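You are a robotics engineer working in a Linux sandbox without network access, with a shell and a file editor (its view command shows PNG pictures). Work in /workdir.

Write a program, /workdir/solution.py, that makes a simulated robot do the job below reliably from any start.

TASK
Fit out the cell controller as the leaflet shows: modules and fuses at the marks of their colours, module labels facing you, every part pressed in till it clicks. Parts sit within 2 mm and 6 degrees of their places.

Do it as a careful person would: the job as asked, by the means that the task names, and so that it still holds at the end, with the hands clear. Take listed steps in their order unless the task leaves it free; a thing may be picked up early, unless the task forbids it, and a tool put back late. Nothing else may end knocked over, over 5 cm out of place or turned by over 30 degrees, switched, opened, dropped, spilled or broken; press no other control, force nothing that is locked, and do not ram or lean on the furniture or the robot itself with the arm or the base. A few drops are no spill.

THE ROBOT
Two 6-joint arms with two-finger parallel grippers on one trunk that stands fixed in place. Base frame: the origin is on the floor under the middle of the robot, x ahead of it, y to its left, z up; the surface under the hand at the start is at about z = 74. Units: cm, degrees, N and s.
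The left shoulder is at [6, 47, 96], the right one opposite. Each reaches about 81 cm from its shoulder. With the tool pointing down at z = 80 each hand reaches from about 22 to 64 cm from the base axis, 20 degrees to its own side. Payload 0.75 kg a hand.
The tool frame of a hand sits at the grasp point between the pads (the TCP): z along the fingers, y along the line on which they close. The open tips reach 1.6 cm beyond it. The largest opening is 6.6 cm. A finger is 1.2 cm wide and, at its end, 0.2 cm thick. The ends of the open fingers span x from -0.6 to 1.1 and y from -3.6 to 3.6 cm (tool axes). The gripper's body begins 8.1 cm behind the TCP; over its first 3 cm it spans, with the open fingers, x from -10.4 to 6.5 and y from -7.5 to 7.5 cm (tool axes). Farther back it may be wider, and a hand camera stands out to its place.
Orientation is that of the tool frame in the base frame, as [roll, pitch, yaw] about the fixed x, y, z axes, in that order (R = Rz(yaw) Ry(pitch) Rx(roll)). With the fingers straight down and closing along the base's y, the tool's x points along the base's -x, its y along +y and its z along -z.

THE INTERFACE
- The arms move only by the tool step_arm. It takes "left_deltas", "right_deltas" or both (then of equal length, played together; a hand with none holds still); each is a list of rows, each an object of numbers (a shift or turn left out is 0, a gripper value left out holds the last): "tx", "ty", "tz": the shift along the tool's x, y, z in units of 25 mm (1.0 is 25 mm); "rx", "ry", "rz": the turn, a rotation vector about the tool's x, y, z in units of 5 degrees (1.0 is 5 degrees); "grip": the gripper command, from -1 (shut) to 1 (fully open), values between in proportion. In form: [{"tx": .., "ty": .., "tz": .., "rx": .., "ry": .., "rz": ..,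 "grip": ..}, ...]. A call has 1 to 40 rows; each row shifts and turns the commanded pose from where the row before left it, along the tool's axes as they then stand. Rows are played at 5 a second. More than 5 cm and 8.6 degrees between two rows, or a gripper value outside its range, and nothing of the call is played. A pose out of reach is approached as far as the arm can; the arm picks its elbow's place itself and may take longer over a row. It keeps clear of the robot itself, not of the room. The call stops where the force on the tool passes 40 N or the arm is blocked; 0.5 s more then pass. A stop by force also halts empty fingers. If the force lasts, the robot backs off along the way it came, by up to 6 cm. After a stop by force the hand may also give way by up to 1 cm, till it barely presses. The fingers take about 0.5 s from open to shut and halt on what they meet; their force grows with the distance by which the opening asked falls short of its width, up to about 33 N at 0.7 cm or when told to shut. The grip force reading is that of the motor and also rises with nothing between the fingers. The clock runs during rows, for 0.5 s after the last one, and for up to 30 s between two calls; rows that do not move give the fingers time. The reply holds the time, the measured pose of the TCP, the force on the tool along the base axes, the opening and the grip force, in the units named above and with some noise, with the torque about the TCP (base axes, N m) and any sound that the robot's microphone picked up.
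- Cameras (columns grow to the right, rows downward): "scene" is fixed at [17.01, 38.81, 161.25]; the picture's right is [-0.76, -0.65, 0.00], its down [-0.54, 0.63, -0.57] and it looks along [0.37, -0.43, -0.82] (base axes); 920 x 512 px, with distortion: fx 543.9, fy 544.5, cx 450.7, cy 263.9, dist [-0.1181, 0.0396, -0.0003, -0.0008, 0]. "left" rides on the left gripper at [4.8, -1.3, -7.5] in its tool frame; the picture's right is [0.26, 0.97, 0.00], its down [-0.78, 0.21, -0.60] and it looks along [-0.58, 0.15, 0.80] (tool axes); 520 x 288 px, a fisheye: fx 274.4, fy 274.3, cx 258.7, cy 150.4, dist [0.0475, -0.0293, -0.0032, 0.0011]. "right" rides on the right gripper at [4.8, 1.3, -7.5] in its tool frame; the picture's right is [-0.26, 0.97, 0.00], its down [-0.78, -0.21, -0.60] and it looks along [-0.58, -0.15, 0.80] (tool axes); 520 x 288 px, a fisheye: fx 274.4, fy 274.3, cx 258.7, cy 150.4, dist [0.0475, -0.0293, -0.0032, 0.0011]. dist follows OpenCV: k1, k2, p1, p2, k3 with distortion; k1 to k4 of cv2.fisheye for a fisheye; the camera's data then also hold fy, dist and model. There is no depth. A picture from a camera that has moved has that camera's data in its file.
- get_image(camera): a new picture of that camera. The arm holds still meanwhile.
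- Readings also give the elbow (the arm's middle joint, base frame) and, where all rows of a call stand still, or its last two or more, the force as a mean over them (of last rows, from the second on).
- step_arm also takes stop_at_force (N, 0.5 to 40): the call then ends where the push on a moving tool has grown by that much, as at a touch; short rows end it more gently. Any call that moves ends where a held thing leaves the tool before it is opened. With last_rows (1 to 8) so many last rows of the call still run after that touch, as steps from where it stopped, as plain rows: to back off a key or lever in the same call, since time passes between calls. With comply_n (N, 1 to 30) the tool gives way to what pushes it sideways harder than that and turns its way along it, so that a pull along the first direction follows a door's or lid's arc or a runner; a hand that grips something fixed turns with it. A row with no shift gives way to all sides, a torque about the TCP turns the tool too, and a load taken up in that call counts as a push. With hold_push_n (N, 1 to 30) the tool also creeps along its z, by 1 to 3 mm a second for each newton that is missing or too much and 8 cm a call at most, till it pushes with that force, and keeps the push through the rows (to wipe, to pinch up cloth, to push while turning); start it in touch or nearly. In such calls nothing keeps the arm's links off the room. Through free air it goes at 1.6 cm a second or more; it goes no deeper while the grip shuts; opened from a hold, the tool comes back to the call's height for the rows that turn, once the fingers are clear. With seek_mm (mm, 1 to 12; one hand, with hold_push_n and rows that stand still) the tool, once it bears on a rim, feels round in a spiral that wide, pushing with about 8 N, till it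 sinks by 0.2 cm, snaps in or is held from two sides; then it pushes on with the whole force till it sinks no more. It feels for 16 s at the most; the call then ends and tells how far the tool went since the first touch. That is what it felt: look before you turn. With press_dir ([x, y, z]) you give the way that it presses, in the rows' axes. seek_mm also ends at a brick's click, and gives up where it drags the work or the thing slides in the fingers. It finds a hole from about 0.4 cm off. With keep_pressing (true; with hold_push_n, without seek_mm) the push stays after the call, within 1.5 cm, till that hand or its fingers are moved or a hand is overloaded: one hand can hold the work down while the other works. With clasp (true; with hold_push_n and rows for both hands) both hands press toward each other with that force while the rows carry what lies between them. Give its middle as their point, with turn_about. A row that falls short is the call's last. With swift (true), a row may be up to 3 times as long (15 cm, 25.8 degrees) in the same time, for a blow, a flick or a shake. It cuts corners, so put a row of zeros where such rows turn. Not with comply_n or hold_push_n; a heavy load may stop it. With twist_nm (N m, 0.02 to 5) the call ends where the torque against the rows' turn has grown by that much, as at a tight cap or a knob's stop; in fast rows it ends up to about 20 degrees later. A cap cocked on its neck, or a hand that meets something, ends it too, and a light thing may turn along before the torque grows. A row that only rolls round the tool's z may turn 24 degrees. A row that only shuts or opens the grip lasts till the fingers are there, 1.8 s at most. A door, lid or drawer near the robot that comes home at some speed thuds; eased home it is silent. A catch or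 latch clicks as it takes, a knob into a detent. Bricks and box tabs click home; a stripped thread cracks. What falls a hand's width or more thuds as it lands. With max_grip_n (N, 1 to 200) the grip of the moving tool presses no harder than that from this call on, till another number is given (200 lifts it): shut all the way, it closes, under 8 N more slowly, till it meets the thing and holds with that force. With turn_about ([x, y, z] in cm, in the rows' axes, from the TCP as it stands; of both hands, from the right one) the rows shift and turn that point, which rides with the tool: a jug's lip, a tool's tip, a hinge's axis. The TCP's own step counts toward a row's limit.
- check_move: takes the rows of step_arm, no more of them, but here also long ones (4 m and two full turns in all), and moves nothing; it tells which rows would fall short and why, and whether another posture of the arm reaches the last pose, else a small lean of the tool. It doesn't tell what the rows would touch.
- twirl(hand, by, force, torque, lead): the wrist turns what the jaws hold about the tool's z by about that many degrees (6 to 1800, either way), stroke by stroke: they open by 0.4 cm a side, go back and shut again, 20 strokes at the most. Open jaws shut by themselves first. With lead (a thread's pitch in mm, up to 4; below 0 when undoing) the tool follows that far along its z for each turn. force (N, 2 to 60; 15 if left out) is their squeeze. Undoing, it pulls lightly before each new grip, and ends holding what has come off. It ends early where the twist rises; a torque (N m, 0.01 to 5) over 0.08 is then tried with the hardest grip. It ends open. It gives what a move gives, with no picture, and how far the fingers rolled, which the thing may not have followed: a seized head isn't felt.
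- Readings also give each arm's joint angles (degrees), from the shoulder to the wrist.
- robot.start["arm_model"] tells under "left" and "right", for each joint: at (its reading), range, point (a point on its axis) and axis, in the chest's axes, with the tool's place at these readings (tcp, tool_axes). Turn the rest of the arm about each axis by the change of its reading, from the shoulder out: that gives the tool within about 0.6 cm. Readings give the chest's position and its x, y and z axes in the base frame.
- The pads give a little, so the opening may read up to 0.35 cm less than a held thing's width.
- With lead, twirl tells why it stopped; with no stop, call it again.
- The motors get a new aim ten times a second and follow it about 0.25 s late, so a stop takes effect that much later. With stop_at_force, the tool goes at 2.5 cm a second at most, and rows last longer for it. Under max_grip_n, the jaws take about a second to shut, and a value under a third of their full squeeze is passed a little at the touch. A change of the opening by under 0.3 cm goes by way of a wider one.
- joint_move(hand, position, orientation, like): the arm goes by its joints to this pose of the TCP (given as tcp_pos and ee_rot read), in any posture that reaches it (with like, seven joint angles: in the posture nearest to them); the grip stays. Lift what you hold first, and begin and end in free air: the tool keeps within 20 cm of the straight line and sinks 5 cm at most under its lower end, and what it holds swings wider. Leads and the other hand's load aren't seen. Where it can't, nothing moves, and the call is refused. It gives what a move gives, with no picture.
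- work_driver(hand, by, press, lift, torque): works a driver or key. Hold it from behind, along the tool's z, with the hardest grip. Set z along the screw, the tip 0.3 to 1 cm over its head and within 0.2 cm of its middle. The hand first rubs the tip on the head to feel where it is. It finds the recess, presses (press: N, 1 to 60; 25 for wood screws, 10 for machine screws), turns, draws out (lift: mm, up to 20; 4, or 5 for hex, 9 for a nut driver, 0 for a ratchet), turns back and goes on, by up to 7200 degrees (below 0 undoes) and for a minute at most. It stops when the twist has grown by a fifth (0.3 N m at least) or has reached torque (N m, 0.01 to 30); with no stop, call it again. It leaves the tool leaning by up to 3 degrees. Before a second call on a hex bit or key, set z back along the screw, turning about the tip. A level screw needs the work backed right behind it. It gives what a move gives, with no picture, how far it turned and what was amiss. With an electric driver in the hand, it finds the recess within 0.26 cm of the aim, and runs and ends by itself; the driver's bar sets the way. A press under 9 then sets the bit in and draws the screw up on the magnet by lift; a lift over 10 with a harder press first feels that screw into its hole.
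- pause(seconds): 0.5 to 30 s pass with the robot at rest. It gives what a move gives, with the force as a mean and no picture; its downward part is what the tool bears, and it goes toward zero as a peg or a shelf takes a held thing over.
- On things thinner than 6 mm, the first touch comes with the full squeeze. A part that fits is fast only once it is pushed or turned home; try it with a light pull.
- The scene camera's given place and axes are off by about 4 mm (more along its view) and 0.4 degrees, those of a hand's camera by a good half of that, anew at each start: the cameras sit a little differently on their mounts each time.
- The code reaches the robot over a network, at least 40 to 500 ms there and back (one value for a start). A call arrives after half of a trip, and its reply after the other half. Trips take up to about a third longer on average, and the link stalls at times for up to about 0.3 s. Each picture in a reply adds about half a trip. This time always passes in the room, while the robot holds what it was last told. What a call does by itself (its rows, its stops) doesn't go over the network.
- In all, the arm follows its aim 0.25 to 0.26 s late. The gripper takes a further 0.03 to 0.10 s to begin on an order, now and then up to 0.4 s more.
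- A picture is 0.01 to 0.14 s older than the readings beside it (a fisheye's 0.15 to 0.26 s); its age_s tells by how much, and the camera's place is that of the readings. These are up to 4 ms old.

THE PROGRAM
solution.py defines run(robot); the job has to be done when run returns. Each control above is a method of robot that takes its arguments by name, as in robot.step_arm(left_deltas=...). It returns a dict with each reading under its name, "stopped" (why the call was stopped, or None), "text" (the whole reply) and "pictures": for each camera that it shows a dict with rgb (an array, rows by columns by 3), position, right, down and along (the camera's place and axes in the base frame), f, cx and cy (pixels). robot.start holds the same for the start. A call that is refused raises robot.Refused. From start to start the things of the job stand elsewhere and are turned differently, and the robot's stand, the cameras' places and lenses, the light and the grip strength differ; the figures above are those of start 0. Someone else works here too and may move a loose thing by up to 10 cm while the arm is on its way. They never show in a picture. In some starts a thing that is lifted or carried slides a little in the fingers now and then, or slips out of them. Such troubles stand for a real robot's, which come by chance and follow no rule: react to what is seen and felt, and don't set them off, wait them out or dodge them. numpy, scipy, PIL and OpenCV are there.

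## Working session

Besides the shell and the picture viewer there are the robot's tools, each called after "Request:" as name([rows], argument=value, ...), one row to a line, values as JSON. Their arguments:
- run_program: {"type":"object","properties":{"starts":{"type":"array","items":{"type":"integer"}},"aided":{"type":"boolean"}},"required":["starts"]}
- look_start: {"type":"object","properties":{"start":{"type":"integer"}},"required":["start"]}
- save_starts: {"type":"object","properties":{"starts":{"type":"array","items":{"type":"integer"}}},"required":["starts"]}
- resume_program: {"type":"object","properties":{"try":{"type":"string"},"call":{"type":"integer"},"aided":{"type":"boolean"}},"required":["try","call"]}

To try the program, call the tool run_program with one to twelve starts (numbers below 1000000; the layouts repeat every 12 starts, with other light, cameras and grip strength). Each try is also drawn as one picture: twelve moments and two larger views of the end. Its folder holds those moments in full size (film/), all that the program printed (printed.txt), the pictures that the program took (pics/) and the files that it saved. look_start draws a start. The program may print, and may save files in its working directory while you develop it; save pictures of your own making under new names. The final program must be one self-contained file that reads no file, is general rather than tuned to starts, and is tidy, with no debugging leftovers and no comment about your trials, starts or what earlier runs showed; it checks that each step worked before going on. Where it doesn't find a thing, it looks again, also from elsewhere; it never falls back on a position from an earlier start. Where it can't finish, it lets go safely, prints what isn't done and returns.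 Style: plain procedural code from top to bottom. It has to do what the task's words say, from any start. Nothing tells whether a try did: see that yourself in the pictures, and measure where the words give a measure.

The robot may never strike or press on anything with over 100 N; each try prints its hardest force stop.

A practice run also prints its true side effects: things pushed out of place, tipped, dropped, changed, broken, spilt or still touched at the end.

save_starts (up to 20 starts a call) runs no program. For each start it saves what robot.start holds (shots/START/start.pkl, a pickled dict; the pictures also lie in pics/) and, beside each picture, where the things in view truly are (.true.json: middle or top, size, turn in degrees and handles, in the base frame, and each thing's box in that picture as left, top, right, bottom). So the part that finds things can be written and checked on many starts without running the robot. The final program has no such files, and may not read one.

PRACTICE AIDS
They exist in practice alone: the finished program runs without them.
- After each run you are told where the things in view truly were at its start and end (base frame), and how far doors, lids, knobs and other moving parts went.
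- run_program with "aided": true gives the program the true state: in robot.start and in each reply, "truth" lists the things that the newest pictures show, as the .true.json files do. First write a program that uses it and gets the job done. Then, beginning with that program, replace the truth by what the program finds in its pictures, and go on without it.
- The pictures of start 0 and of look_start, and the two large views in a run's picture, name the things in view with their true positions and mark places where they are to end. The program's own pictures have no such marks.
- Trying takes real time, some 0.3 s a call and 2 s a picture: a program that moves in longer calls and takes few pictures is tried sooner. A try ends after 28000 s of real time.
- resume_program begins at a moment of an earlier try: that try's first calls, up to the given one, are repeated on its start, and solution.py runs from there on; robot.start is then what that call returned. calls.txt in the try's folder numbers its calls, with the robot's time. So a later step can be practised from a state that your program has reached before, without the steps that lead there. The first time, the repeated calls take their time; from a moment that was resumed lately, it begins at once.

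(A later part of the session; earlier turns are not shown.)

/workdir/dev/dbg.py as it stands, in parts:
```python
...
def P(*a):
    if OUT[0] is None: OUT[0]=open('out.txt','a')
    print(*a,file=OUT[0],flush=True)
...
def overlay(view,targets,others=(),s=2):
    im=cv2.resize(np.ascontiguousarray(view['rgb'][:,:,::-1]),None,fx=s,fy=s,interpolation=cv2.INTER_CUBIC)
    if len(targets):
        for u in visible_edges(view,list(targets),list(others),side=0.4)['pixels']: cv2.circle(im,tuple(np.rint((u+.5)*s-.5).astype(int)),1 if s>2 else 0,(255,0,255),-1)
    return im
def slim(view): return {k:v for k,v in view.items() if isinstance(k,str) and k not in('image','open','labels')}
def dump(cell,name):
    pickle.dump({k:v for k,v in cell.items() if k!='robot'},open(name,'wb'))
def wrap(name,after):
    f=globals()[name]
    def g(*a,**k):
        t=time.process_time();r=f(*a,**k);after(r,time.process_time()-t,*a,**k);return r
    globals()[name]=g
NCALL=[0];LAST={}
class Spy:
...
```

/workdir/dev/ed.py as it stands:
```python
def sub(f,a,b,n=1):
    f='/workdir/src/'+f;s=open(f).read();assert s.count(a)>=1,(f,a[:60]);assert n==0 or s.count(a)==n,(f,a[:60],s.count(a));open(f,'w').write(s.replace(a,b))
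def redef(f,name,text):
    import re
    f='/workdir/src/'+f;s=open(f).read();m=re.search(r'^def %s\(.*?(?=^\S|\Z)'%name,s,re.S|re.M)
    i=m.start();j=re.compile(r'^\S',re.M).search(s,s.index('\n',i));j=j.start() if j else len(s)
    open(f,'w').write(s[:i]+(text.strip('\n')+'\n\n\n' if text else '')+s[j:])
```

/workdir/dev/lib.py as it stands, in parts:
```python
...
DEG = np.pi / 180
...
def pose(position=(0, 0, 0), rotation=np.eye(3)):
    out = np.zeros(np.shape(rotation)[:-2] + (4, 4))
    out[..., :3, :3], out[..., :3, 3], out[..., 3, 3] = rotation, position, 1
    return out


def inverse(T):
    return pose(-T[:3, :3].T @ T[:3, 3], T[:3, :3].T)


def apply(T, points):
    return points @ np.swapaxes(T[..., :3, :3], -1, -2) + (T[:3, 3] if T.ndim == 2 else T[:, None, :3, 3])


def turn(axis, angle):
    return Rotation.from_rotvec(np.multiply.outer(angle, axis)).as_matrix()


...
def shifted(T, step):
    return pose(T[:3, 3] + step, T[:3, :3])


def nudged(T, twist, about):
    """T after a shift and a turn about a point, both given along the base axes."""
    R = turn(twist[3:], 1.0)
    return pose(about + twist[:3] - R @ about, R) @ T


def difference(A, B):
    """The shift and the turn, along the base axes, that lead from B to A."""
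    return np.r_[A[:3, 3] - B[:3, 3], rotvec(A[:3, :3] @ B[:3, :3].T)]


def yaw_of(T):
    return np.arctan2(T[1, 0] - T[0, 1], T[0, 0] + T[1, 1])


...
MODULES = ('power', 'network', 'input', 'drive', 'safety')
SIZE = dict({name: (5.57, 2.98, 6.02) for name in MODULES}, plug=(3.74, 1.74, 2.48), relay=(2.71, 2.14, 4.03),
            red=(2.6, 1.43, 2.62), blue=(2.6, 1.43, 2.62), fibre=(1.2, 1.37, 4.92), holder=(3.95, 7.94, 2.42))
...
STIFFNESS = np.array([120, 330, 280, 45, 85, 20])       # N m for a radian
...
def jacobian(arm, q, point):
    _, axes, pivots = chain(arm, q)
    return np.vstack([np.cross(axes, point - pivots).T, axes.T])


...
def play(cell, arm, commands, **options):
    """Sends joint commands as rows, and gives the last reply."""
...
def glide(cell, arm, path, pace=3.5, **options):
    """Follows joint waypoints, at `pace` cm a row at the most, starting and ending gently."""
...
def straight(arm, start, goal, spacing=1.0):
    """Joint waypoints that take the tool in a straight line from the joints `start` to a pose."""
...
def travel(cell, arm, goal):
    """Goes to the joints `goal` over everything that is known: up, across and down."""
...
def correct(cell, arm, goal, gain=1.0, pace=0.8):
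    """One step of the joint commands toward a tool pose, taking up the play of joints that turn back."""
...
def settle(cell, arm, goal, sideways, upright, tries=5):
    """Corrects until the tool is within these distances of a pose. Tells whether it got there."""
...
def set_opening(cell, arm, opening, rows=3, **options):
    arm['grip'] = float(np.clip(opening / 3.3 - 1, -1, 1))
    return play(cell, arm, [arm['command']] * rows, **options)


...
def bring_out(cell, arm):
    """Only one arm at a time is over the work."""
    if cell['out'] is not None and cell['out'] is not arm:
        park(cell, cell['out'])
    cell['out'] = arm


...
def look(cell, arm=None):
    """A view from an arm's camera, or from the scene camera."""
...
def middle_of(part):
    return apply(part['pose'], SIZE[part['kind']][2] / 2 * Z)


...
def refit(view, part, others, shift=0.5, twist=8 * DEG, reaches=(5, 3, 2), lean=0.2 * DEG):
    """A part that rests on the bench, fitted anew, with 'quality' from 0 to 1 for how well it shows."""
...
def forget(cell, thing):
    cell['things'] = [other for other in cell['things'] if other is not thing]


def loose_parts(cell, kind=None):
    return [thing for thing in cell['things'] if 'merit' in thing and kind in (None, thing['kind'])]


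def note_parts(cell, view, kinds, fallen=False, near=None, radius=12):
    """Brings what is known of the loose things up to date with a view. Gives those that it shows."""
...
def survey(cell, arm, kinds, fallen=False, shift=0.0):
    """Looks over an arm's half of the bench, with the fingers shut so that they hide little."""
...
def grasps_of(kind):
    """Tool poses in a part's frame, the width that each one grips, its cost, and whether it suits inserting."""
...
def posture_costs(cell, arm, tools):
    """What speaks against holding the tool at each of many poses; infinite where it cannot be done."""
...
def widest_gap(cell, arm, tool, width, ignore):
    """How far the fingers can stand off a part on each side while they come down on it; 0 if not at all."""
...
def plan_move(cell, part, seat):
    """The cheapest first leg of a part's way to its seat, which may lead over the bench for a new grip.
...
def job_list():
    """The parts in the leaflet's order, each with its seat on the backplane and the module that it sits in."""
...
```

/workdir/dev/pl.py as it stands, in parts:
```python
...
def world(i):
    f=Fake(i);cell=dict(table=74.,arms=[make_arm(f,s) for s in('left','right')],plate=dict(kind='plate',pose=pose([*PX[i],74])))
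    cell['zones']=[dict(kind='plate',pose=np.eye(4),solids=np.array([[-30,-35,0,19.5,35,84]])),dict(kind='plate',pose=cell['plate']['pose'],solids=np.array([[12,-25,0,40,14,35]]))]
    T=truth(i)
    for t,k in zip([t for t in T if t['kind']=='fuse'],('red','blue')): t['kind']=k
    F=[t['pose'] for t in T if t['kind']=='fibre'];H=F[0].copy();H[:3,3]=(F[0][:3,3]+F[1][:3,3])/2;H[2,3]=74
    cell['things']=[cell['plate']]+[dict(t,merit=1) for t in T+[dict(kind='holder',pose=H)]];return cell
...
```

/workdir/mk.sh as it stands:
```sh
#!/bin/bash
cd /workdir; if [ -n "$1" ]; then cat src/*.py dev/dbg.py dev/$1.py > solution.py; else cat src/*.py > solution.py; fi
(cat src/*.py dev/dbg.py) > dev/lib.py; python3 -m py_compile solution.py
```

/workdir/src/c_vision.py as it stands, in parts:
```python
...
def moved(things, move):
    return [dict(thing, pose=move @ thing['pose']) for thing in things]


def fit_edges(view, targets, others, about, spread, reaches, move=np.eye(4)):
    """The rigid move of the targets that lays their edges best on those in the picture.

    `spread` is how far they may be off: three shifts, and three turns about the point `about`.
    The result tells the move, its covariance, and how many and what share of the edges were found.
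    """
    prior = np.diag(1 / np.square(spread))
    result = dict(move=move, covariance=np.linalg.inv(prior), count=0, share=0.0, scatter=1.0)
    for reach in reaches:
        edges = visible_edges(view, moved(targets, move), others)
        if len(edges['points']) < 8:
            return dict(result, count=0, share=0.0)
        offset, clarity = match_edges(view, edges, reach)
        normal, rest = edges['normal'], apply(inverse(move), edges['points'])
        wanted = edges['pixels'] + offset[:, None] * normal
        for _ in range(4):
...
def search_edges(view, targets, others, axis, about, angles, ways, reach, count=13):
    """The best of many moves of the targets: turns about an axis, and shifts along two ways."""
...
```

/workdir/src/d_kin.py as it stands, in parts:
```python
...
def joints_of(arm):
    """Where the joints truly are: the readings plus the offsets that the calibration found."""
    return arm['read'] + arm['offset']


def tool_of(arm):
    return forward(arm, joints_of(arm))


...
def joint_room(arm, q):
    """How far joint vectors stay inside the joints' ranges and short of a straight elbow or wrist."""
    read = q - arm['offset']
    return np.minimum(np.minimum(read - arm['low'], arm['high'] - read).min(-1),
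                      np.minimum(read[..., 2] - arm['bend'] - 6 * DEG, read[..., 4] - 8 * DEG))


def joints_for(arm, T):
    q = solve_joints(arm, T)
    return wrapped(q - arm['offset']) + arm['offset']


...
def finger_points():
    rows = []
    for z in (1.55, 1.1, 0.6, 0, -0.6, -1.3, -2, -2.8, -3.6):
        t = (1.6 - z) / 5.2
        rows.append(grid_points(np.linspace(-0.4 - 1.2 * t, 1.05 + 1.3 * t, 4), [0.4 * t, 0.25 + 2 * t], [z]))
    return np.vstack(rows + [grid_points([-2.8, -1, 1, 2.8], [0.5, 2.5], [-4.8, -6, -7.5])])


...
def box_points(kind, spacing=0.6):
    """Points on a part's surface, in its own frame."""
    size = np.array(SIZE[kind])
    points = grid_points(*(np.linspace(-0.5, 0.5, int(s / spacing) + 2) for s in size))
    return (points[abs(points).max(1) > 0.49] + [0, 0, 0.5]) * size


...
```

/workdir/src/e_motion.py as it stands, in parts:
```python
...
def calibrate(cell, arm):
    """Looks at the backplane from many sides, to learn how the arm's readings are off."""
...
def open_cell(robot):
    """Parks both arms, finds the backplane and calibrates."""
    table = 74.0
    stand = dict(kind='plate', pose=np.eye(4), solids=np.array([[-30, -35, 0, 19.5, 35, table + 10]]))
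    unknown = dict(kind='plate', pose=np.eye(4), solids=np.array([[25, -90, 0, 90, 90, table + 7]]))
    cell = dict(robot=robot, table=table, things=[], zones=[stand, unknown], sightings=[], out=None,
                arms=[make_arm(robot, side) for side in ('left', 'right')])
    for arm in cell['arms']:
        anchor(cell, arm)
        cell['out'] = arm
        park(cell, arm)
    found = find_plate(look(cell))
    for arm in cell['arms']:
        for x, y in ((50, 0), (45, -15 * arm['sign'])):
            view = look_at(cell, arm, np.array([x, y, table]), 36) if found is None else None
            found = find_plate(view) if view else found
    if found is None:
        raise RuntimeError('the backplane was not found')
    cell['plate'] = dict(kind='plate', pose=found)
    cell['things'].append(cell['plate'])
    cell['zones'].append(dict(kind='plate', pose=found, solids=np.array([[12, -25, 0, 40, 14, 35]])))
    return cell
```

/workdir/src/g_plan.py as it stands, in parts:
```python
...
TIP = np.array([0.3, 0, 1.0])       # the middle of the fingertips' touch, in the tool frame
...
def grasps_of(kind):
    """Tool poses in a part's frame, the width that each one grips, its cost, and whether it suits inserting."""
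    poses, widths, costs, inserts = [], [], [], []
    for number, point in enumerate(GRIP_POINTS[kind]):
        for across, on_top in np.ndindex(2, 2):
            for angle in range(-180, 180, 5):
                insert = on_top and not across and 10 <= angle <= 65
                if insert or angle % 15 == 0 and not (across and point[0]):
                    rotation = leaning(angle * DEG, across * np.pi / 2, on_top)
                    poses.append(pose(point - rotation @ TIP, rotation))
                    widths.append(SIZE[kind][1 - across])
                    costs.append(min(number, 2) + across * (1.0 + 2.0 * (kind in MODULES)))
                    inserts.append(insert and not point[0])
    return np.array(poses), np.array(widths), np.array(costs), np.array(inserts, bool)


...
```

```bash
cd /workdir/dev && cat > z.py <<'E'
from pl import *
cell=world(0)
J=job_list()
for job in J:
    seat=cell['plate']['pose']@job['seat'];L=loose_parts(cell,job['kind'])
    if not L: print('none',job['name']);continue
    p=L[0];G,W,C,I=grasps_of(job['kind']);arm=cell['arms'][1]
    T=seat@G[I];c=posture_costs(cell,arm,T)
    print(job['name'],' '.join(f"{np.arccos(-t[2,2])/DEG:.0f}:{ci:.1f}/{widest_gap(cell,arm,t,W[0],[p]):.2f}" for t,ci in zip(T,c) if ci<6))
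    p['pose']=seat;p.pop('merit')
E
python3 z.py
```

```text
power module 
network module 45:2.6/0.00 50:2.0/0.00 55:2.1/0.00 60:2.5/0.00 65:3.5/0.00 45:2.1/0.00 50:1.6/0.00 55:1.7/0.00 60:2.1/0.00 65:2.9/0.00
input module 25:1.7/0.45 30:0.4/0.00 35:0.5/0.00 40:0.6/0.00 45:0.8/0.00 50:1.0/0.00 55:1.2/0.00 60:1.4/0.00 65:1.7/0.00 25:1.4/0.45 30:0.4/0.45 35:0.5/0.45 40:0.6/0.45 45:0.8/0.00 50:1.0/0.00 55:1.2/0.00 60:1.4/0.00 65:1.7/0.00
drive module 15:0.2/0.45 20:0.2/0.45 25:0.3/0.45 30:0.4/0.00 35:0.5/0.00 40:0.6/0.00 45:0.8/0.00 50:1.0/0.00 55:1.2/0.00 60:1.4/0.00 65:1.7/0.00 15:0.2/0.45 20:0.2/0.45 25:0.3/0.45 30:0.4/0.45 35:0.5/0.45 40:0.6/0.45 45:0.8/0.00 50:1.0/0.00 55:1.2/0.00 60:1.4/0.00 65:1.7/0.00
safety module 10:0.0/0.45 15:0.1/0.45 20:0.2/0.45 25:0.3/0.45 30:0.4/0.00 35:0.5/0.00 40:0.6/0.00 45:0.8/0.00 50:1.0/0.00 55:1.2/0.00 60:1.4/0.00 65:1.7/0.00 10:0.0/0.45 15:0.1/0.45 20:0.2/0.45 25:0.3/0.45 30:0.4/0.45 35:0.5/0.45 40:0.6/0.45 45:0.8/0.00 50:1.0/0.00 55:1.2/0.00 60:1.4/0.00 65:1.7/0.00
rear transceiver 50:2.4/1.00 55:1.9/1.00 60:2.1/1.00 65:2.6/1.00
front transceiver 35:5.0/1.00 40:0.8/1.00 45:0.8/1.00 50:1.0/1.00 55:1.2/1.00 60:1.4/1.00 65:1.7/1.00
plug of the power module 
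plug of the input module 25:2.8/1.00 30:0.4/1.00 35:0.5/1.00 40:0.6/1.00 45:0.8/1.00 50:1.0/1.00 55:1.2/1.00 60:1.4/1.00 65:1.7/1.00
plug of the drive module 15:1.0/1.00 20:0.2/1.00 25:0.3/1.00 30:0.4/1.00 35:0.5/1.00 40:0.6/1.00 45:0.8/1.00 50:1.0/1.00 55:1.2/1.00 60:1.4/1.00 65:1.7/0.00
plug of the safety module 10:0.0/1.00 15:0.1/1.00 20:0.2/1.00 25:0.3/1.00 30:0.4/1.00 35:0.5/1.00 40:0.6/1.00 45:0.8/1.00 50:1.0/1.00 55:1.2/1.00 60:1.4/1.00 65:1.7/0.00
relay 1 40:3.3/1.00 45:2.6/1.00 50:2.7/1.00 55:3.3/1.00 40:2.4/1.00 45:1.9/1.00 50:1.9/1.00 55:2.4/1.00 60:3.3/1.00
relay 2 20:0.2/1.00 25:0.3/1.00 30:0.4/1.00 35:0.5/1.00 40:0.6/1.00 45:0.8/1.00 50:1.0/1.00 55:1.2/1.00 60:1.4/1.00 15:3.1/1.00 20:0.2/1.00 25:0.3/1.00 30:0.4/1.00 35:0.5/1.00 40:0.6/1.00 45:0.8/1.00 50:1.0/1.00 55:1.2/1.00 60:1.4/1.00
relay 3 10:0.0/1.00 15:0.1/1.00 20:0.2/1.00 25:0.3/1.00 30:0.4/1.00 35:0.5/1.00 40:0.6/1.00 45:0.8/1.00 50:1.0/1.00 55:1.2/1.00 60:1.4/1.00 10:0.0/1.00 15:0.1/1.00 20:0.2/1.00 25:0.3/1.00 30:0.4/1.00 35:0.5/1.00 40:0.6/1.00 45:0.8/1.00 50:1.0/1.00 55:1.2/1.00 60:1.4/1.00
red fuse 10:0.0/1.00 15:0.1/1.00 20:0.2/1.00 25:0.3/1.00 30:0.4/1.00 35:0.5/1.00 40:0.6/1.00 45:0.8/1.00 50:1.0/1.00 55:1.2/1.00
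blue fuse 10:0.0/1.00 15:0.1/1.00 20:0.2/1.00 25:0.3/1.00 30:0.4/1.00 35:0.5/1.00 40:0.6/1.00 45:0.8/1.00 50:1.0/1.00 55:1.2/1.00
```

```bash
cd /workdir && cat > src/h_handle.py <<'E'
# ---------------------------------------------------------------- picking up and setting down

SAFE_HEIGHT = 8.0       # over the bench, where the fingertips pass above every loose part


def review_neighbours(cell, view, part):
    """Measures the loose things round a part anew, so that all of them share the errors of one view."""
    for thing in loose_parts(cell):
        if thing is not part and np.linalg.norm(middle_of(thing) - middle_of(part)) < 10:
            others = [other for other in cell['things'] if other is not thing]
            again = refit(view, thing, others, reaches=(8, 5, 3, 2))
            if again['quality'] > 0.7 and again['count'] > 40:
                thing['pose'] = again['pose']


def spot_part(cell, arm, part):
    """Looks at a loose part from close by. Tells whether it still stands about where it was known to."""
    view = look(cell, arm)
    others = [thing for thing in cell['things'] if thing is not part]
    move = search_edges(view, [part], others, Z, middle_of(part), np.arange(-8, 9, 4) * DEG, (X, Y), 1.0, 17)[1]
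    again = refit(view, moved([part], move)[0], others)
    if again['quality'] > 0.65:
        part['pose'] = again['pose']
        review_neighbours(cell, view, part)
        return True
    forget(cell, part)
    note_parts(cell, view, [part['kind']], near=middle_of(part))
    return False


def squared(in_hand, kind):
    """A part's pose in the hand once the pads lie flat on two of its faces."""
    middle = SIZE[kind][2] / 2 * Z
    normal = in_hand[:3, abs(in_hand[1, :3]).argmax()]
    centre = apply(in_hand, middle)
    return nudged(in_hand, np.r_[-centre[1] * Y, np.cross(normal * np.sign(normal[1]), Y)], centre)


def lift(cell, arm, height, pace=1.5):
    return glide(cell, arm, straight(arm, joints_of(arm), shifted(tool_of(arm), height * Z), 0.7), pace)


def pick(cell, part, plan):
    """Takes a loose part as planned. Tells whether the hand holds it."""
    arm, grasp, width = plan['arm'], plan['grasp'], plan['width']
    tool = part['pose'] @ grasp
    tip = apply(tool, TIP)[2]
    over = apply(part['pose'], box_points(part['kind']))[:, 2].max() + 1.3 - tip
    bring_out(cell, arm)
    arm['grip'] = min(width + 3.0, 6.6) / 3.3 - 1
    hover = shifted(tool, max(over + 0.7, cell['table'] + SAFE_HEIGHT - tip) * Z)
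    travel(cell, arm, straight(arm, joints_for(arm, tool), hover)[-1])
    if not spot_part(cell, arm, part):
        return False
    tool = part['pose'] @ grasp
    gap = widest_gap(cell, arm, tool, width, [part])
    if not gap or joint_room(arm, joints_for(arm, tool)) < 2 * DEG:
        return False
    arm['grip'] = min(width + 2 * gap, 6.6) / 3.3 - 1
    glide(cell, arm, straight(arm, joints_of(arm), shifted(tool, over * Z)), 1.5)
    settle(cell, arm, shifted(tool, over * Z), 0.25 * gap, 0.4, 3)
    correct(cell, arm, shifted(tool, 0.1 * Z))
    if settle(cell, arm, tool, 0.15, 0.15, 2) or abs(tool_of(arm)[2, 3] - tool[2, 3]) < 0.35:
        before = tool_of(arm)
        set_opening(cell, arm, 0, 4)
        if width - 0.5 < arm['opening'] < width + 0.2:
            part['in_hand'] = squared(inverse(before) @ part['pose'], part['kind'])
            forget(cell, part)
            arm['held'] = part
            lift(cell, arm, 3.0, 0.8)
            return True
        set_opening(cell, arm, width + 2 * gap)
    lift(cell, arm, over + 1)
    return False


def measure_hold(cell, arm, view):
    """Measures how the held part lies in the fingers. Tells whether it is there."""
    part, tool = arm['held'], tool_of(arm)
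    part['pose'] = tool @ part['in_hand']
    local = dict(view, camera=inverse(tool) @ view['camera'], table=-1e3)
    spread = [0.3, 0.15, 0.3, 1.0 * DEG, 2.0 * DEG, 1.0 * DEG]
    fit = fit_edges(view, [part], cell['things'], apply(tool, TIP), spread, (10, 6, 4, 2, 2), axes=tool[:3, :3])
    if fit['share'] > 0.5:
        part['pose'] = fit['move'] @ part['pose']
        part['in_hand'] = inverse(tool) @ part['pose']
    return fit


def carry_over(cell, arm, goal, height):
    """Brings the held part to a height over a pose."""
    tool = goal @ inverse(arm['held']['in_hand'])
    travel(cell, arm, straight(arm, joints_for(arm, tool), shifted(tool, height * Z))[-1])


def measure_seat(cell, arm, view, job):
    """Where a seat lies as this view shows it."""
    fixed = [thing for thing in cell['things'] if 'merit' not in thing]
    others = loose_parts(cell) + [arm['held']] * bool(arm['held'])
    seat = cell['plate']['pose'] @ job['seat']
    move = search_edges(view, fixed, others, Z, seat[:3, 3], [0.0], (X, Y), 1.0, 17)[1]
    fit = fit_edges(view, fixed, others, seat[:3, 3], [0.5, 0.5, 0.4] + [1 * DEG] * 3, (8, 5, 3, 2, 2), move)
    return fit['move'] @ seat, fit


E
cd dev && python3 - <<'E'
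from ed import *
sub('h_handle.py',"    local = dict(view, camera=inverse(tool) @ view['camera'], table=-1e3)\n","")
sub('c_vision.py',"reaches, move=np.eye(4)):","reaches, move=np.eye(4), axes=np.eye(3)):")
sub('c_vision.py',"`spread` is how far they may be off: three shifts, and three turns about the point `about`.","`spread` is how far they may be off: shifts along `axes`, and turns about these at the point `about`.")
sub('c_vision.py',"    prior = np.diag(1 / np.square(spread))\n","    both = np.kron(np.eye(2), axes)\n    prior = both @ np.diag(1 / np.square(spread)) @ both.T\n")
sub('g_plan.py',"insert = on_top and not across and 10 <= angle <= 65","insert = 10 <= (angle if on_top else -angle) <= 65 and (on_top or across)")
sub('g_plan.py',"inserts.append(insert and not point[0])","inserts.append(insert)")
sub('g_plan.py',"costs.append(min(number, 2) + across * (1.0 + 2.0 * (kind in MODULES)))","costs.append(min(number, 1) + 3 * bool(point[0]) + across * (1.0 + 2.0 * (kind in MODULES)))")
sub('g_plan.py',"if insert or angle % 15 == 0 and not (across and point[0]):","if (insert or angle % 15 == 0) and not (across and point[0]):")
sub('d_kin.py',"[0.4 * t, 0.25 + 2 * t], [z]))","[0.4 * t, 0.2 + 1.9 * t], [z]))")
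E
cd .. && ./mk.sh exp2 && cd dev && (python3 pl.py 0 1 2 3 4 5 & python3 pl.py 6 7 8 9 10 11; wait)
```

```text
0 6 pow l45[63,45]; net lnan>r50[64,46]; inp l0>r30; dri r55; saf l20>r10; fib l20>r55[64,44]; fib l30>r40[62,39]; plu r0>l45[62,43]; plu r30; plu r20; plu r15; rel r45[65,46]; rel r20; rel r55; red r10; blu FAIL
1 5 pow l50[63,48]; net l0>r55[65,45]; inp l0>r35; dri lnan>r20; saf l10>r10; fib l40>r60[66,42]; fib FAIL; plu r0>l45[63,41]; plu r40; plu r30g0.7; plu r45; rel r40x[65,44]; rel r25; rel r20; red r10; blu r25
6 15 pow l35[66,36]; net l0>r50[64,47]; inp l0>r30; dri r50xg0.5; saf l20>r10; fib l35>r55[63,45]; fib l50>r40; plu rnan>l40; plu r35; plu r20; plu r25; rel r40x; rel r25; rel FAIL; red r15; blu r35
2 10 pow l40; net lnan>r50[64,47]; inp l0>r25[63,38]; dri r45xg0.5; saf l25>r10; fib l35>r55[63,45]; fib l55[65,40]; plu r0>l40; plu r30; plu r40; plu r50; rel r40x; rel r20; rel r15; red r10; blu FAIL
7 9 pow l45[63,45]; net l0>r55[66,46]; inp l0>r30[63,40]; dri l0>r20; saf l0>r10; fib l30>r60[65,43]; fib l45>r45[62,41]; plu r0>l45; plu r35; plu r20; plu r10; rel r40x[64,45]; rel r30; rel r20x; red r10x; blu FAIL
3 8 pow l55[62,53]; net l0>r55[66,45]; inp l0>r35; dri l15u>r20; saf l45>r10; fib FAIL; fib l40>r50; plu r0>l45; plu r35; plu r45; plu r25x; rel r45x[63,49]; rel r25; rel FAIL; red r10; blu r30
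8 8 pow l45[62,47]; net l0>r50[65,44]; inp l0>r30; dri l0>r20; saf l10>r10; fib l25>r55[65,41]; fib l35>r45; plu r0>l45; plu r30; plu r40; plu r10; rel r40x[63,47]; rel r30; rel FAIL; red r30x; blu r10
9 5 pow l45[62,47]; net l0>r50[65,43]; inp r45xg0.5[65,41]; dri l30>r20; saf l0>r10; fib l20>r55[65,41]; fib l25>r45; plu r0>l40[62,39]; plu r30; plu r20; plu r10; rel r40x[63,47]; rel r25; rel r55; red r10; blu r25
4 9 pow l45; net lnan>r55[65,45]; inp l0>r35; dri lnan>r20; saf l25>r10; fib l20>r60[66,42]; fib l25>r50; plu r0>l40[62,40]; plu r35; plu r20; plu r15; rel r45x[62,50]; rel r25; rel r25; red r10; blu r60xu>r10
5 5 pow l50[64,45]; net FAIL; inp l0>r40; dri l10>r25; saf l0>r15; fib FAIL; fib l55x>r55[64,43]; plu r0>l50[63,44]; plu r40; plu r25; plu r15; rel r0>l25; rel r30[62,44]; rel r15; red r20; blu r30
10 7 pow l45[63,45]; net l0>r55[66,45]; inp l0>r35; dri lnan>r20; saf l30u>r10; fib l25>r60[66,43]; fib l30>r45[63,40]; plu r0>l45; plu r45; plu r20; plu r25x; rel r45x[62,50]; rel r25; rel r10; red r35; blu FAIL
11 4 pow l50; net l0>r50[65,43]; inp l0>r35; dri l0>r20; saf l15>r15; fib FAIL; fib l40>r50[63,42]; plu r0>l45; plu r45; plu r20[61,34]; plu r25x; rel r45x[64,47]; rel r30; rel FAIL; red r10; blu FAIL/workdir/dev/pl.py:13: RuntimeWarning: invalid value encountered in arccos
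  return f"{a['side'][0]}{np.arccos(-T[2,2])/DEG:.0f}{'x' if abs(g[0,1])>.5 else ''}{'u' if T[2,0]<-.1 else ''}"+(f"g{m['gaps'][0]:.1f}" if m['gaps'][0]<1 else '')+(f"[{q[1]:.0f},{q[2]:.0f}]" if m['final'] and (q[1]>62 or q[2]<36) else '')+('' if m['final'] else '>')
/workdir/dev/pl.py:13: RuntimeWarning: invalid value encountered in arccos
  return f"{a['side'][0]}{np.arccos(-T[2,2])/DEG:.0f}{'x' if abs(g[0,1])>.5 else ''}{'u' if T[2,0]<-.1 else ''}"+(f"g{m['gaps'][0]:.1f}" if m['gaps'][0]<1 else '')+(f"[{q[1]:.0f},{q[2]:.0f}]" if m['final'] and (q[1]>62 or q[2]<36) else '')+('' if m['final'] else '>')
```

```bash
cd /workdir && cat > src/j_main.py <<'E'
# ---------------------------------------------------------------- the job

KINDS = MODULES + ('holder', 'fibre', 'relay', 'plug', 'red', 'blue')


def take_stock(cell):
    """Calibrates each arm and lets it look over its half of the bench."""
    for arm in cell['arms'][::-1]:
        calibrate(cell, arm)
        survey(cell, arm, KINDS)
    cell['zones'] = [zone for zone in cell['zones'] if not zone.get('unseen')]


E
cd dev && python3 - <<'E'
from ed import *
sub('e_motion.py',"unknown = dict(kind='plate', pose=np.eye(4), solids","unknown = dict(kind='plate', pose=np.eye(4), unseen=True, solids")
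E
cat >> dbg.py <<'E'
def load(robot,name,n=0):
    cell=pickle.load(open('/workdir/runs/'+name,'rb'));cell['robot']=Spy(robot,n);return cell
def tpose(t): return pose([*t['centre'][:2],t['foot_top_z'][0]],turn(Z,(t['yaw']+90)*DEG))
def stock(cell):
    return '; '.join(f"{t['kind']} {t['pose'][0,3]:.1f} {t['pose'][1,3]:.1f} {yaw_of(t['pose'])/DEG:.0f} q{t['quality']:.2f} n{t['count']}" for t in sorted(loose_parts(cell),key=lambda t:t['kind']))
def save(view,name,targets=(),others=()):
    cv2.imwrite(name+'.png',overlay(view,targets,others));pickle.dump(slim(view),open(name+'.pkl','wb'))
def d6(A,B): return difference(A,B)/[.1,.1,.1,DEG,DEG,DEG]
E
cat > exp3.py <<'E'
wrap('note_parts',lambda r,t,cell,view,*a,**k:(P('note',NCALL[0],round(t,1),[(p['kind'],round(p['quality'],2),p['count']) for p in r]),save(view,f'n{NCALL[0]}',r,[cell['plate']])))
def run(robot):
    cell=open_cell(Spy(robot))
    take_stock(cell);P(stock(cell));dump(cell,f'cell{NCALL[0]}.pkl');print(NCALL[0],len(loose_parts(cell)))
    job=job_list()[0];part=loose_parts(cell,'power')[0];seat=cell['plate']['pose']@job['seat']
    plan=plan_move(cell,part,seat);arm=plan['arm'];P(plan['final'],arm['side'],plan['gaps'])
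    ok=pick(cell,part,plan);P('pick',ok,arm['opening'],part.get('in_hand'))
    carry_over(cell,arm,seat,2.3)
    v=look(cell,arm);old=part['in_hand'];f=measure_hold(cell,arm,v);P('hold',f['share'],f['count'],d6(part['in_hand'],old))
    s,f=measure_seat(cell,arm,v,job);P('seat',f['share'],f['count'],d6(s,seat),d6(part['pose'],s))
    save(v,'hover',[part]+moved([cell['plate']],f['move']));cell['seat']=s
    dump(cell,f'cell{NCALL[0]}.pkl');print(NCALL[0])
E
cd .. && ./mk.sh exp3
```

```text
(no output)
```

Request:
run_program(starts=[4], aided=true)

```text
start 4: the program ran to its end; ended at 187 s after 80 calls; force stops 0; side effects: ct power is still touched; ct power does not stay where it was left; picture: runs/009_start4/film.png
truly, at the start (base frame, cm): power module middle [42.1, 14.3, 77.0], turned -82.0 degrees; terminal plug middle [42.6, -21.2, 75.3], turned -81.0 degrees; network module middle [49.1, 23.7, 77.0], turned -74.0 degrees; input module middle [38.9, 24.3, 77.0], turned -60.0 degrees; terminal plug middle [46.9, -26.8, 75.3], turned -73.0 degrees; drive module middle [50.7, 14.0, 77.0], turned -79.0 degrees; terminal plug middle [45.3, -32.5, 75.3], turned -110.0 degrees; safety module middle [63.1, 14.4, 77.0], turned -90.0 degrees; terminal plug middle [44.4, -40.2, 75.3], turned -117.0 degrees; fibre transceiver middle [65.9, 23.6, 77.0], turned -90.0 degrees; fibre transceiver middle [65.9, 19.6, 77.0], turned -90.0 degrees; relay middle [54.6, -22.2, 76.0], turned -57.0 degrees; relay middle [57.3, -28.9, 76.0], turned -87.0 degrees; relay middle [54.5, -37.3, 76.0], turned -114.0 degrees; plug-in fuse middle [63.5, -21.7, 75.3], turned -117.0 degrees; plug-in fuse middle [52.0, -28.7, 75.3], turned -113.0 degrees
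truly, at the end (base frame, cm): power module middle [58.7, 3.0, 80.6], turned -90.0 degrees; network module middle [49.1, 23.7, 77.0], turned -74.0 degrees; input module middle [38.9, 24.3, 77.0], turned -60.0 degrees; terminal plug middle [46.9, -26.8, 75.3], turned -73.0 degrees; drive module middle [50.7, 14.0, 77.0], turned -79.0 degrees; terminal plug middle [45.3, -32.5, 75.3], turned -110.0 degrees; safety module middle [63.1, 14.4, 77.0], turned -90.0 degrees; terminal plug middle [44.4, -40.2, 75.3], turned -117.0 degrees; fibre transceiver middle [65.9, 23.6, 77.0], turned -90.0 degrees; fibre transceiver middle [65.9, 19.6, 77.0], turned -90.0 degrees; relay middle [54.6, -22.2, 76.0], turned -57.0 degrees; relay middle [57.3, -28.9, 76.0], turned -87.0 degrees; relay middle [54.5, -37.3, 76.0], turned -114.0 degrees; plug-in fuse middle [63.5, -21.7, 75.3], turned -117.0 degrees; plug-in fuse middle [52.0, -28.7, 75.3], turned -113.0 degrees; transceiver holder middle [65.9, 21.6, 75.2], turned -90.0 degrees
70 17
80
```

```bash
cd /workdir/runs/009_start4 && cat out.txt | cut -c1-900; ls
```

```text
note 27 3.4 [('power', np.float64(0.89), 57), ('network', np.float64(0.98), 48), ('input', np.float64(0.89), 46), ('drive', np.float64(0.95), 83), ('safety', np.float64(0.96), 44), ('plug', np.float64(0.83), 52), ('plug', np.float64(0.77), 50), ('plug', np.float64(0.77), 39), ('plug', np.float64(0.74), 38)]
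note 29 1.2 [('relay', np.float64(0.95), 44), ('plug', np.float64(0.8), 55), ('blue', np.float64(0.87), 27)]
note 31 2.0 [('relay', np.float64(0.98), 39), ('relay', np.float64(0.98), 49), ('relay', np.float64(0.98), 21), ('plug', np.float64(0.9), 26), ('plug', np.float64(0.83), 45), ('plug', np.float64(0.73), 54), ('blue', np.float64(0.98), 27)]
note 33 3.2 [('relay', np.float64(0.98), 36), ('relay', np.float64(0.98), 36), ('red', np.float64(0.97), 40)]
note 35 3.3 []
note 37 2.5 [('drive', np.float64(0.83), 72), ('relay', np.float64(0.98), 23), ('relay', np.float64(0.95), 34), ('plug', np.float64(0.75), 41)]
note 60 2.1 [('power', np.float64(0.85), 124), ('input', np.float64(0.94), 57), ('relay', np.float64(0.97), 69), ('relay', np.float64(0.97), 48), ('plug', np.float64(0.81), 34), ('blue', np.float64(0.98), 29)]
note 62 1.2 [('network', np.float64(0.98), 76), ('drive', np.float64(0.94), 67), ('plug', np.float64(0.76), 32)]
note 64 0.8 [('network', np.float64(0.95), 86)]
note 66 2.3 [('safety', np.float64(0.91), 109), ('holder', np.float64(0.91), 54), ('fibre', np.float64(0.69), 8)]
note 68 3.7 [('fibre', np.float64(0.97), 9), ('fibre', np.float64(0.9), 12)]
note 70 2.7 [('safety', np.float64(0.87), 89), ('holder', np.float64(0.99), 46), ('relay', np.float64(0.97), 41)]
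blue 52.1 -28.5 -24 q0.98 n29; drive 50.6 14.2 11 q0.94 n67; fibre 65.7 19.9 1 q0.97 n9; fibre 65.7 24.0 -1 q0.90 n12; holder 65.7 21.9 0 q0.99 n46; input 38.9 24.4 30 q0.94 n57; network 48.9 24.0 16 q0.95 n86; plug 45.1 -32.1 -19 q0.83 n52; plug 44.4 -39.8 -26 q0.75 n41; plug 47.0 -26.7 16 q0.81 n34; plug 42.5 -20.9 12 q0.76 n32; power 42.0 14.4 7 q0.85 n124; red 63.6 -21.1 -27 q0.97 n40; relay 54.5 -36.8 -24 q0.95 n34; relay 57.4 -28.8 5 q0.97 n48; relay 54.6 -21.8 28 q0.97 n41; safety 62.9 14.7 -0 q0.87 n89
True left (np.float64(1.0), np.float64(1.0))
pick True 2.95 [[ 0.71 -0.    0.71 -3.  ]
 [ 0.   -1.   -0.    0.  ]
 [ 0.71  0.   -0.71  4.21]
 [ 0.    0.    0.    1.  ]]
hold 0.7432432432432432 220 [ 0.1  -0.13 -3.61 -0.54 -1.56 -0.04]
seat 0.9132947976878613 474 [-0.14 -0.06 -0.37 -0.    0.2  -0.02] [-4.73 -1.17 23.61 -0.39  1.6  -0.3 ]
calls.txt
cell70.pkl
cell80.pkl
film
film.png
hover.pkl
hover.png
n27.pkl
n27.png
n29.pkl
n29.png
n31.pkl
n31.png
n33.pkl
n33.png
n35.pkl
n35.png
n37.pkl
n37.png
n60.pkl
n60.png
n62.pkl
n62.png
n64.pkl
n64.png
n66.pkl
n66.png
n68.pkl
n68.png
n70.pkl
n70.png
out.txt
pics
printed.txt
solution.py
```

View /workdir/runs/009_start4/hover.png

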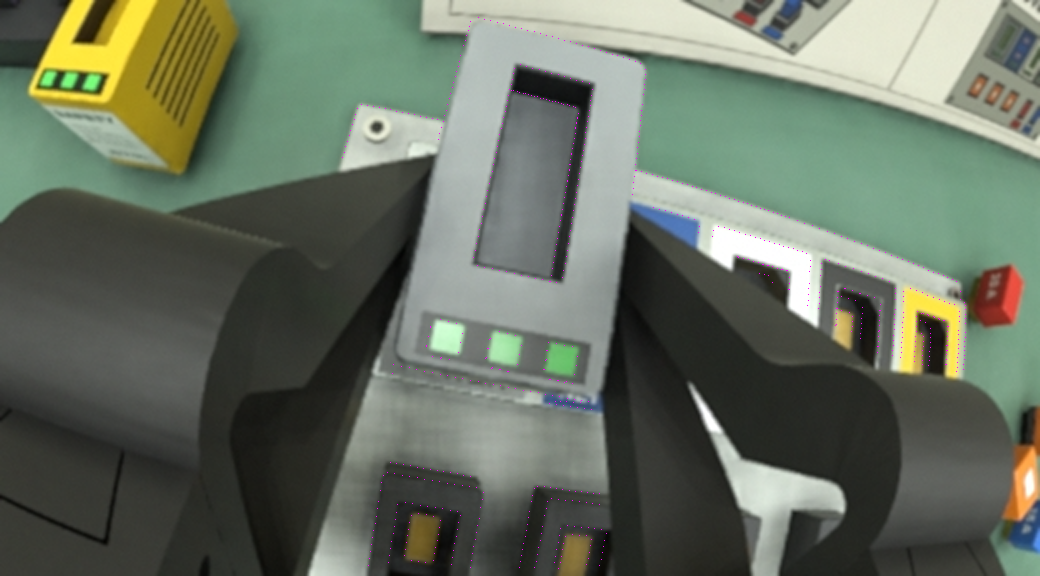

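```bash
cd /workdir && cat > dev/exp4.py <<'E'
def run(robot):
    cell=load(robot,'009_start4/cell80.pkl',80);arm=cell['arms'][0];part=arm['held'];job=job_list()[0];s=cell['seat']
    def st(n): P(NCALL[0],n,d6(tool_of(arm)@part['in_hand'],s),arm['force'],(arm['command']-arm['read'])/DEG)
    def goal(h): return shifted(s,h*Z)@inverse(part['in_hand'])
    for i in range(3): correct(cell,arm,goal(1.6));st('c')
    v=look(cell,arm);old=part['in_hand'];f=measure_hold(cell,arm,v);P('hold',f['share'],f['count'],d6(part['in_hand'],old),np.sqrt(np.diag(f['covariance']))/[.1,.1,.1,DEG,DEG,DEG])
    s2,f=measure_seat(cell,arm,v,job);P('seat',f['share'],f['count'],d6(s2,s),np.sqrt(np.diag(f['covariance']))/[.1,.1,.1,DEG,DEG,DEG]);s=s2
    for h in (1.3,1.05,1.05,0.5): correct(cell,arm,goal(h));st(h)
    dump(cell,f'cell{NCALL[0]}.pkl')
    for F in (3,6,10,15,20):
        q0=arm['command'].copy() if F==3 else q0
        J=jacobian(arm,joints_of(arm),(tool_of(arm)@part['in_hand'])[:3,3])
        q=q0+J[:3].T@(-F*Z)/100/STIFFNESS
        play(cell,arm,np.linspace(arm['command'],q,4)[1:]);st(F)
    save(look(cell,arm),'end');save(look(cell),'scene')
E
./mk.sh exp4
```

```text
(no output)
```

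Request:
resume_program(try="009_start4", call=80, aided=true)

```text
start 4: the program ran to its end; ended at 207 s after 15 calls; force stops 0; side effects: ct power is still touched; picture: runs/010_start4/film.png
truly, at the start (base frame, cm): power module middle [42.1, 14.3, 77.0], turned -82.0 degrees; terminal plug middle [42.6, -21.2, 75.3], turned -81.0 degrees; network module middle [49.1, 23.7, 77.0], turned -74.0 degrees; input module middle [38.9, 24.3, 77.0], turned -60.0 degrees; terminal plug middle [46.9, -26.8, 75.3], turned -73.0 degrees; drive module middle [50.7, 14.0, 77.0], turned -79.0 degrees; terminal plug middle [45.3, -32.5, 75.3], turned -110.0 degrees; safety module middle [63.1, 14.4, 77.0], turned -90.0 degrees; terminal plug middle [44.4, -40.2, 75.3], turned -117.0 degrees; fibre transceiver middle [65.9, 23.6, 77.0], turned -90.0 degrees; fibre transceiver middle [65.9, 19.6, 77.0], turned -90.0 degrees; relay middle [54.6, -22.2, 76.0], turned -57.0 degrees; relay middle [57.3, -28.9, 76.0], turned -87.0 degrees; relay middle [54.5, -37.3, 76.0], turned -114.0 degrees; plug-in fuse middle [63.5, -21.7, 75.3], turned -117.0 degrees; plug-in fuse middle [52.0, -28.7, 75.3], turned -113.0 degrees
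truly, at the end (base frame, cm): power module middle [59.2, 2.8, 79.2], turned -89.0 degrees; terminal plug middle [42.6, -21.2, 75.3], turned -81.0 degrees; network module middle [49.1, 23.7, 77.0], turned -74.0 degrees; input module middle [38.9, 24.3, 77.0], turned -60.0 degrees; terminal plug middle [46.9, -26.8, 75.3], turned -73.0 degrees; drive module middle [50.7, 14.0, 77.0], turned -79.0 degrees; terminal plug middle [45.3, -32.5, 75.3], turned -110.0 degrees; safety module middle [63.1, 14.4, 77.0], turned -90.0 degrees; terminal plug middle [44.4, -40.2, 75.3], turned -117.0 degrees; fibre transceiver middle [65.9, 23.6, 77.0], turned -90.0 degrees; fibre transceiver middle [65.9, 19.6, 77.0], turned -90.0 degrees; relay middle [54.6, -22.2, 76.0], turned -57.0 degrees; relay middle [57.3, -28.9, 76.0], turned -87.0 degrees; relay middle [54.5, -37.3, 76.0], turned -114.0 degrees; plug-in fuse middle [63.5, -21.7, 75.3], turned -117.0 degrees; plug-in fuse middle [52.0, -28.7, 75.3], turned -113.0 degrees
```

```bash
cd /workdir/runs/010_start4 && cat out.txt | cut -c1-900; ls
```

```text
81 c [ 0.12  1.77 14.2   0.31  0.27  0.03] [-5.   5.8 -0.1] [-0.09 -0.95 -0.81  0.53 -0.47 -0.46]
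82 c [ 0.62  1.15 15.5   0.17  0.17 -0.02] [-4.1  6.1  0.9] [-0.22 -1.04 -0.64  0.79 -0.58 -0.9 ]
83 c [ 1.5   0.34 15.04 -0.23 -0.15  0.15] [ 2.1 -1.4 -0.1] [-0.34 -1.22  0.05  0.6  -0.34 -0.54]
hold 0.7058823529411765 228 [ 0.    0.09  0.21 -0.05  0.11 -0.03] [0.09 0.09 0.17 0.36 0.17 0.14]
seat 0.8870192307692307 369 [-0.3  -0.2   0.44  0.01  0.02 -0.01] [0.08 0.09 0.21 0.08 0.19 0.04]
85 1.3 [-0.46  1.37 10.64 -0.1   0.02  0.16] [ 1.5 -1.7  0.2] [-0.33 -1.16 -0.55 -0.07  0.15  0.68]
86 1.05 [-0.44 -1.26 13.59 -0.18  0.13 -0.22] [ 0.9 -1.9 -0.3] [-0.32 -0.83 -1.13  0.42  0.14  0.14]
87 1.05 [ 0.7   0.23 12.67  0.11 -0.27  0.08] [-3.7  5.   1.4] [-0.29 -0.72 -1.07  0.38 -0.05 -0.1 ]
88 0.5 [ 1.23 -1.78 10.27 -0.24 -0.38 -0.19] [-0.1  0.5 -0.3] [-0.25 -0.39 -0.88  0.33 -0.29 -0.29]
89 3 [ 1.81 -2.64  9.92 -0.43 -0.69 -0.2 ] [-2.6  3.2  4.6] [-0.21 -0.12 -0.72 -0.56  0.08  0.27]
90 6 [ 1.92 -2.84  9.72 -0.57 -0.69 -0.15] [1.  0.1 7.5] [-0.22  0.21 -0.48 -0.98  0.23  0.4 ]
91 10 [ 2.03 -3.33  9.42 -0.77 -0.7  -0.27] [ 0.9  0.6 10.9] [-0.26  0.75 -0.36 -1.56  0.67  0.52]
92 15 [ 1.85 -3.51  9.48 -0.91 -0.5   0.09] [ 1.1 -1.9 13.5] [-0.25  1.15  0.54 -1.84  0.37  0.42]
93 20 [ 1.68 -4.    9.35 -1.12 -0.31  0.07] [ 1.7  2.2 17.1] [-0.3   1.74  1.   -2.17  0.6   0.25]
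calls.txt
cell88.pkl
end.pkl
end.png
film
film.png
out.txt
pics
printed.txt
scene.pkl
scene.png
solution.py
```

```bash
cd /workdir && cat > dev/exp4.py <<'E'
def run(robot):
    cell=load(robot,'010_start4/cell88.pkl',88);arm=cell['arms'][0];part=arm['held'];job=job_list()[0];s=cell['seat']
    def st(n): P(NCALL[0],LAST['t'],n,d6(tool_of(arm)@part['in_hand'],s),arm['force'],(arm['command']-arm['read'])/DEG)
    for k in range(2):
        r=play(cell,arm,[arm['command']]*3,hold_push_n=15,seek_mm=5,press_dir=(-tool_of(arm)[2,:3]).tolist());st('seek')
        if k==0: P(r['text'])
    play(cell,arm,[arm['command']]*3);st('rest')
    save(look(cell,arm),'end')
E
./mk.sh exp4
```

```text
(no output)
```

Request:
resume_program(try="010_start4", call=88, aided=true)

```text
start 4: the program ran to its end; ended at 235 s after 4 calls; force stops 0; side effects: ct power is still touched; picture: runs/011_start4/film.png
truly, at the start (base frame, cm): power module middle [42.1, 14.3, 77.0], turned -82.0 degrees; terminal plug middle [42.6, -21.2, 75.3], turned -81.0 degrees; network module middle [49.1, 23.7, 77.0], turned -74.0 degrees; input module middle [38.9, 24.3, 77.0], turned -60.0 degrees; terminal plug middle [46.9, -26.8, 75.3], turned -73.0 degrees; drive module middle [50.7, 14.0, 77.0], turned -79.0 degrees; terminal plug middle [45.3, -32.5, 75.3], turned -110.0 degrees; safety module middle [63.1, 14.4, 77.0], turned -90.0 degrees; terminal plug middle [44.4, -40.2, 75.3], turned -117.0 degrees; fibre transceiver middle [65.9, 23.6, 77.0], turned -90.0 degrees; fibre transceiver middle [65.9, 19.6, 77.0], turned -90.0 degrees; relay middle [54.6, -22.2, 76.0], turned -57.0 degrees; relay middle [57.3, -28.9, 76.0], turned -87.0 degrees; relay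 middle [54.5, -37.3, 76.0], turned -114.0 degrees; plug-in fuse middle [63.5, -21.7, 75.3], turned -117.0 degrees; plug-in fuse middle [52.0, -28.7, 75.3], turned -113.0 degrees
truly, at the end (base frame, cm): power module middle [59.3, 1.9, 79.3], turned -90.0 degrees; terminal plug middle [42.6, -21.2, 75.3], turned -81.0 degrees; network module middle [49.1, 23.7, 77.0], turned -74.0 degrees; input module middle [38.9, 24.3, 77.0], turned -60.0 degrees; terminal plug middle [46.9, -26.8, 75.3], turned -73.0 degrees; drive module middle [50.7, 14.0, 77.0], turned -79.0 degrees; terminal plug middle [45.3, -32.5, 75.3], turned -110.0 degrees; safety module middle [63.1, 14.4, 77.0], turned -90.0 degrees; terminal plug middle [44.4, -40.2, 75.3], turned -117.0 degrees; fibre transceiver middle [65.9, 23.6, 77.0], turned -90.0 degrees; fibre transceiver middle [65.9, 19.6, 77.0], turned -90.0 degrees; relay middle [54.6, -22.2, 76.0], turned -57.0 degrees; relay middle [57.3, -28.9, 76.0], turned -87.0 degrees; relay middle [54.5, -37.3, 76.0], turned -114.0 degrees; plug-in fuse middle [63.5, -21.7, 75.3], turned -117.0 degrees; plug-in fuse middle [52.0, -28.7, 75.3], turned -113.0 degrees
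```

```bash
cd /workdir/runs/011_start4 && cat out.txt | cut -c1-900
```

```text
  # 89 step_arm the left tool went since the first touch: [-0.09, 0.0, -0.1]
89 215.5 seek [ 2.91 -3.98  9.36 -1.16 -2.74 -0.39] [ 6.9 -5.5  7.8] [ 0.07  0.2  -3.68 -4.24  2.16  4.85]
time_s: 215.5
left_tcp_pos: [58.01, 2.45, 81.27]
left_ee_rot: [177.8, -49.5, 1.1]
left_wrist_force: [6.9, -5.5, 7.8]
left_mean force: [0.26, -0.2, 8.26]
left_ft_torque: [-0.02, -0.24, -0.05]
left_opening: 2.92
left_finger_force: 33.2
left_joint angles: [50.1, 62.2, 0.0, 48.2, -52.8, 45.6, -99.3]
left_elbow: [24.85, 24.38, 104.51]
right_tcp_pos: [41.02, -50.58, 105.45]
right_ee_rot: [-168.1, -11.2, -57.1]
right_wrist_force: [1.0, 0.4, 0.6]
right_mean force: [0.09, -0.04, -0.02]
right_ft_torque: [0.0, -0.01, 0.02]
right_opening: 0.2
right_finger_force: 0.1
right_joint angles: [-5.1, -11.8, 0.0, 105.6, -1.4, 70.0, -128.9]
right_elbow: [5.87, -47.04, 126.5]
left joints allow a turn about the tool's z of: [70.0, -270.0]
the left tool went since the first touch: [-0.09, 0.0, -0.1]
chest position: [-0.01, 0.01, 95.99]
chest axes: [[1.0, 0.0, 0.0001], [0.0, 1.0, 0.0], [-0.0001, 0.0, 1.0]]
  # 90 step_arm the left tool went since the first touch: [0.17, -0.93, 0.01]
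90 232.7 seek [  3.67 -12.73   9.48  -0.88  -1.77  -0.94] [-6.3  5.1  8. ] [ 0.31 -2.21  1.8  -0.73  0.05  0.29]
91 234.2 rest [  3.87 -12.78   9.48  -0.94  -1.78  -0.91] [-6.1  3.4  8.4] [ 0.28 -2.23  1.84 -0.71  0.08  0.31]
```

```bash
cd /workdir && python3 -c "
import json;d=json.load(open('shots/4/pics/000_scene.true.json'));print(d.keys());print(d['things'][0]);print(set(t['name'] for t in d['things']))"; cat runs/011_start4/calls.txt | tail -8 | cut -c1-300; ls runs/011_start4/film
```

```text
dict_keys(['time_s', 'things'])
{'name': 'power module', 'centre': [42.1, 14.3, 77.0], 'size': [3.0, 5.6, 6.1], 'yaw': -82.0, 'tilt': 0, 'foot_top_z': [74.0, 80.1], 'box': [390, 201, 418, 231]}
{'terminal plug', 'power module', 'safety module', 'relay', 'drive module', 'network module', 'fibre transceiver', 'input module', 'plug-in fuse'}
85 193.6 s step_arm
86 194.9 s step_arm
87 196.2 s step_arm
88 197.8 s step_arm
89 215.5 s step_arm
90 232.7 s step_arm
91 234.2 s step_arm
92 234.7 s get_image
00_186s.png
01_186s.png
02_196s.png
03_196s.png
04_196s.png
05_216s.png
06_216s.png
07_233s.png
08_233s.png
09_233s.png
10_235s.png
11_235s.png
```

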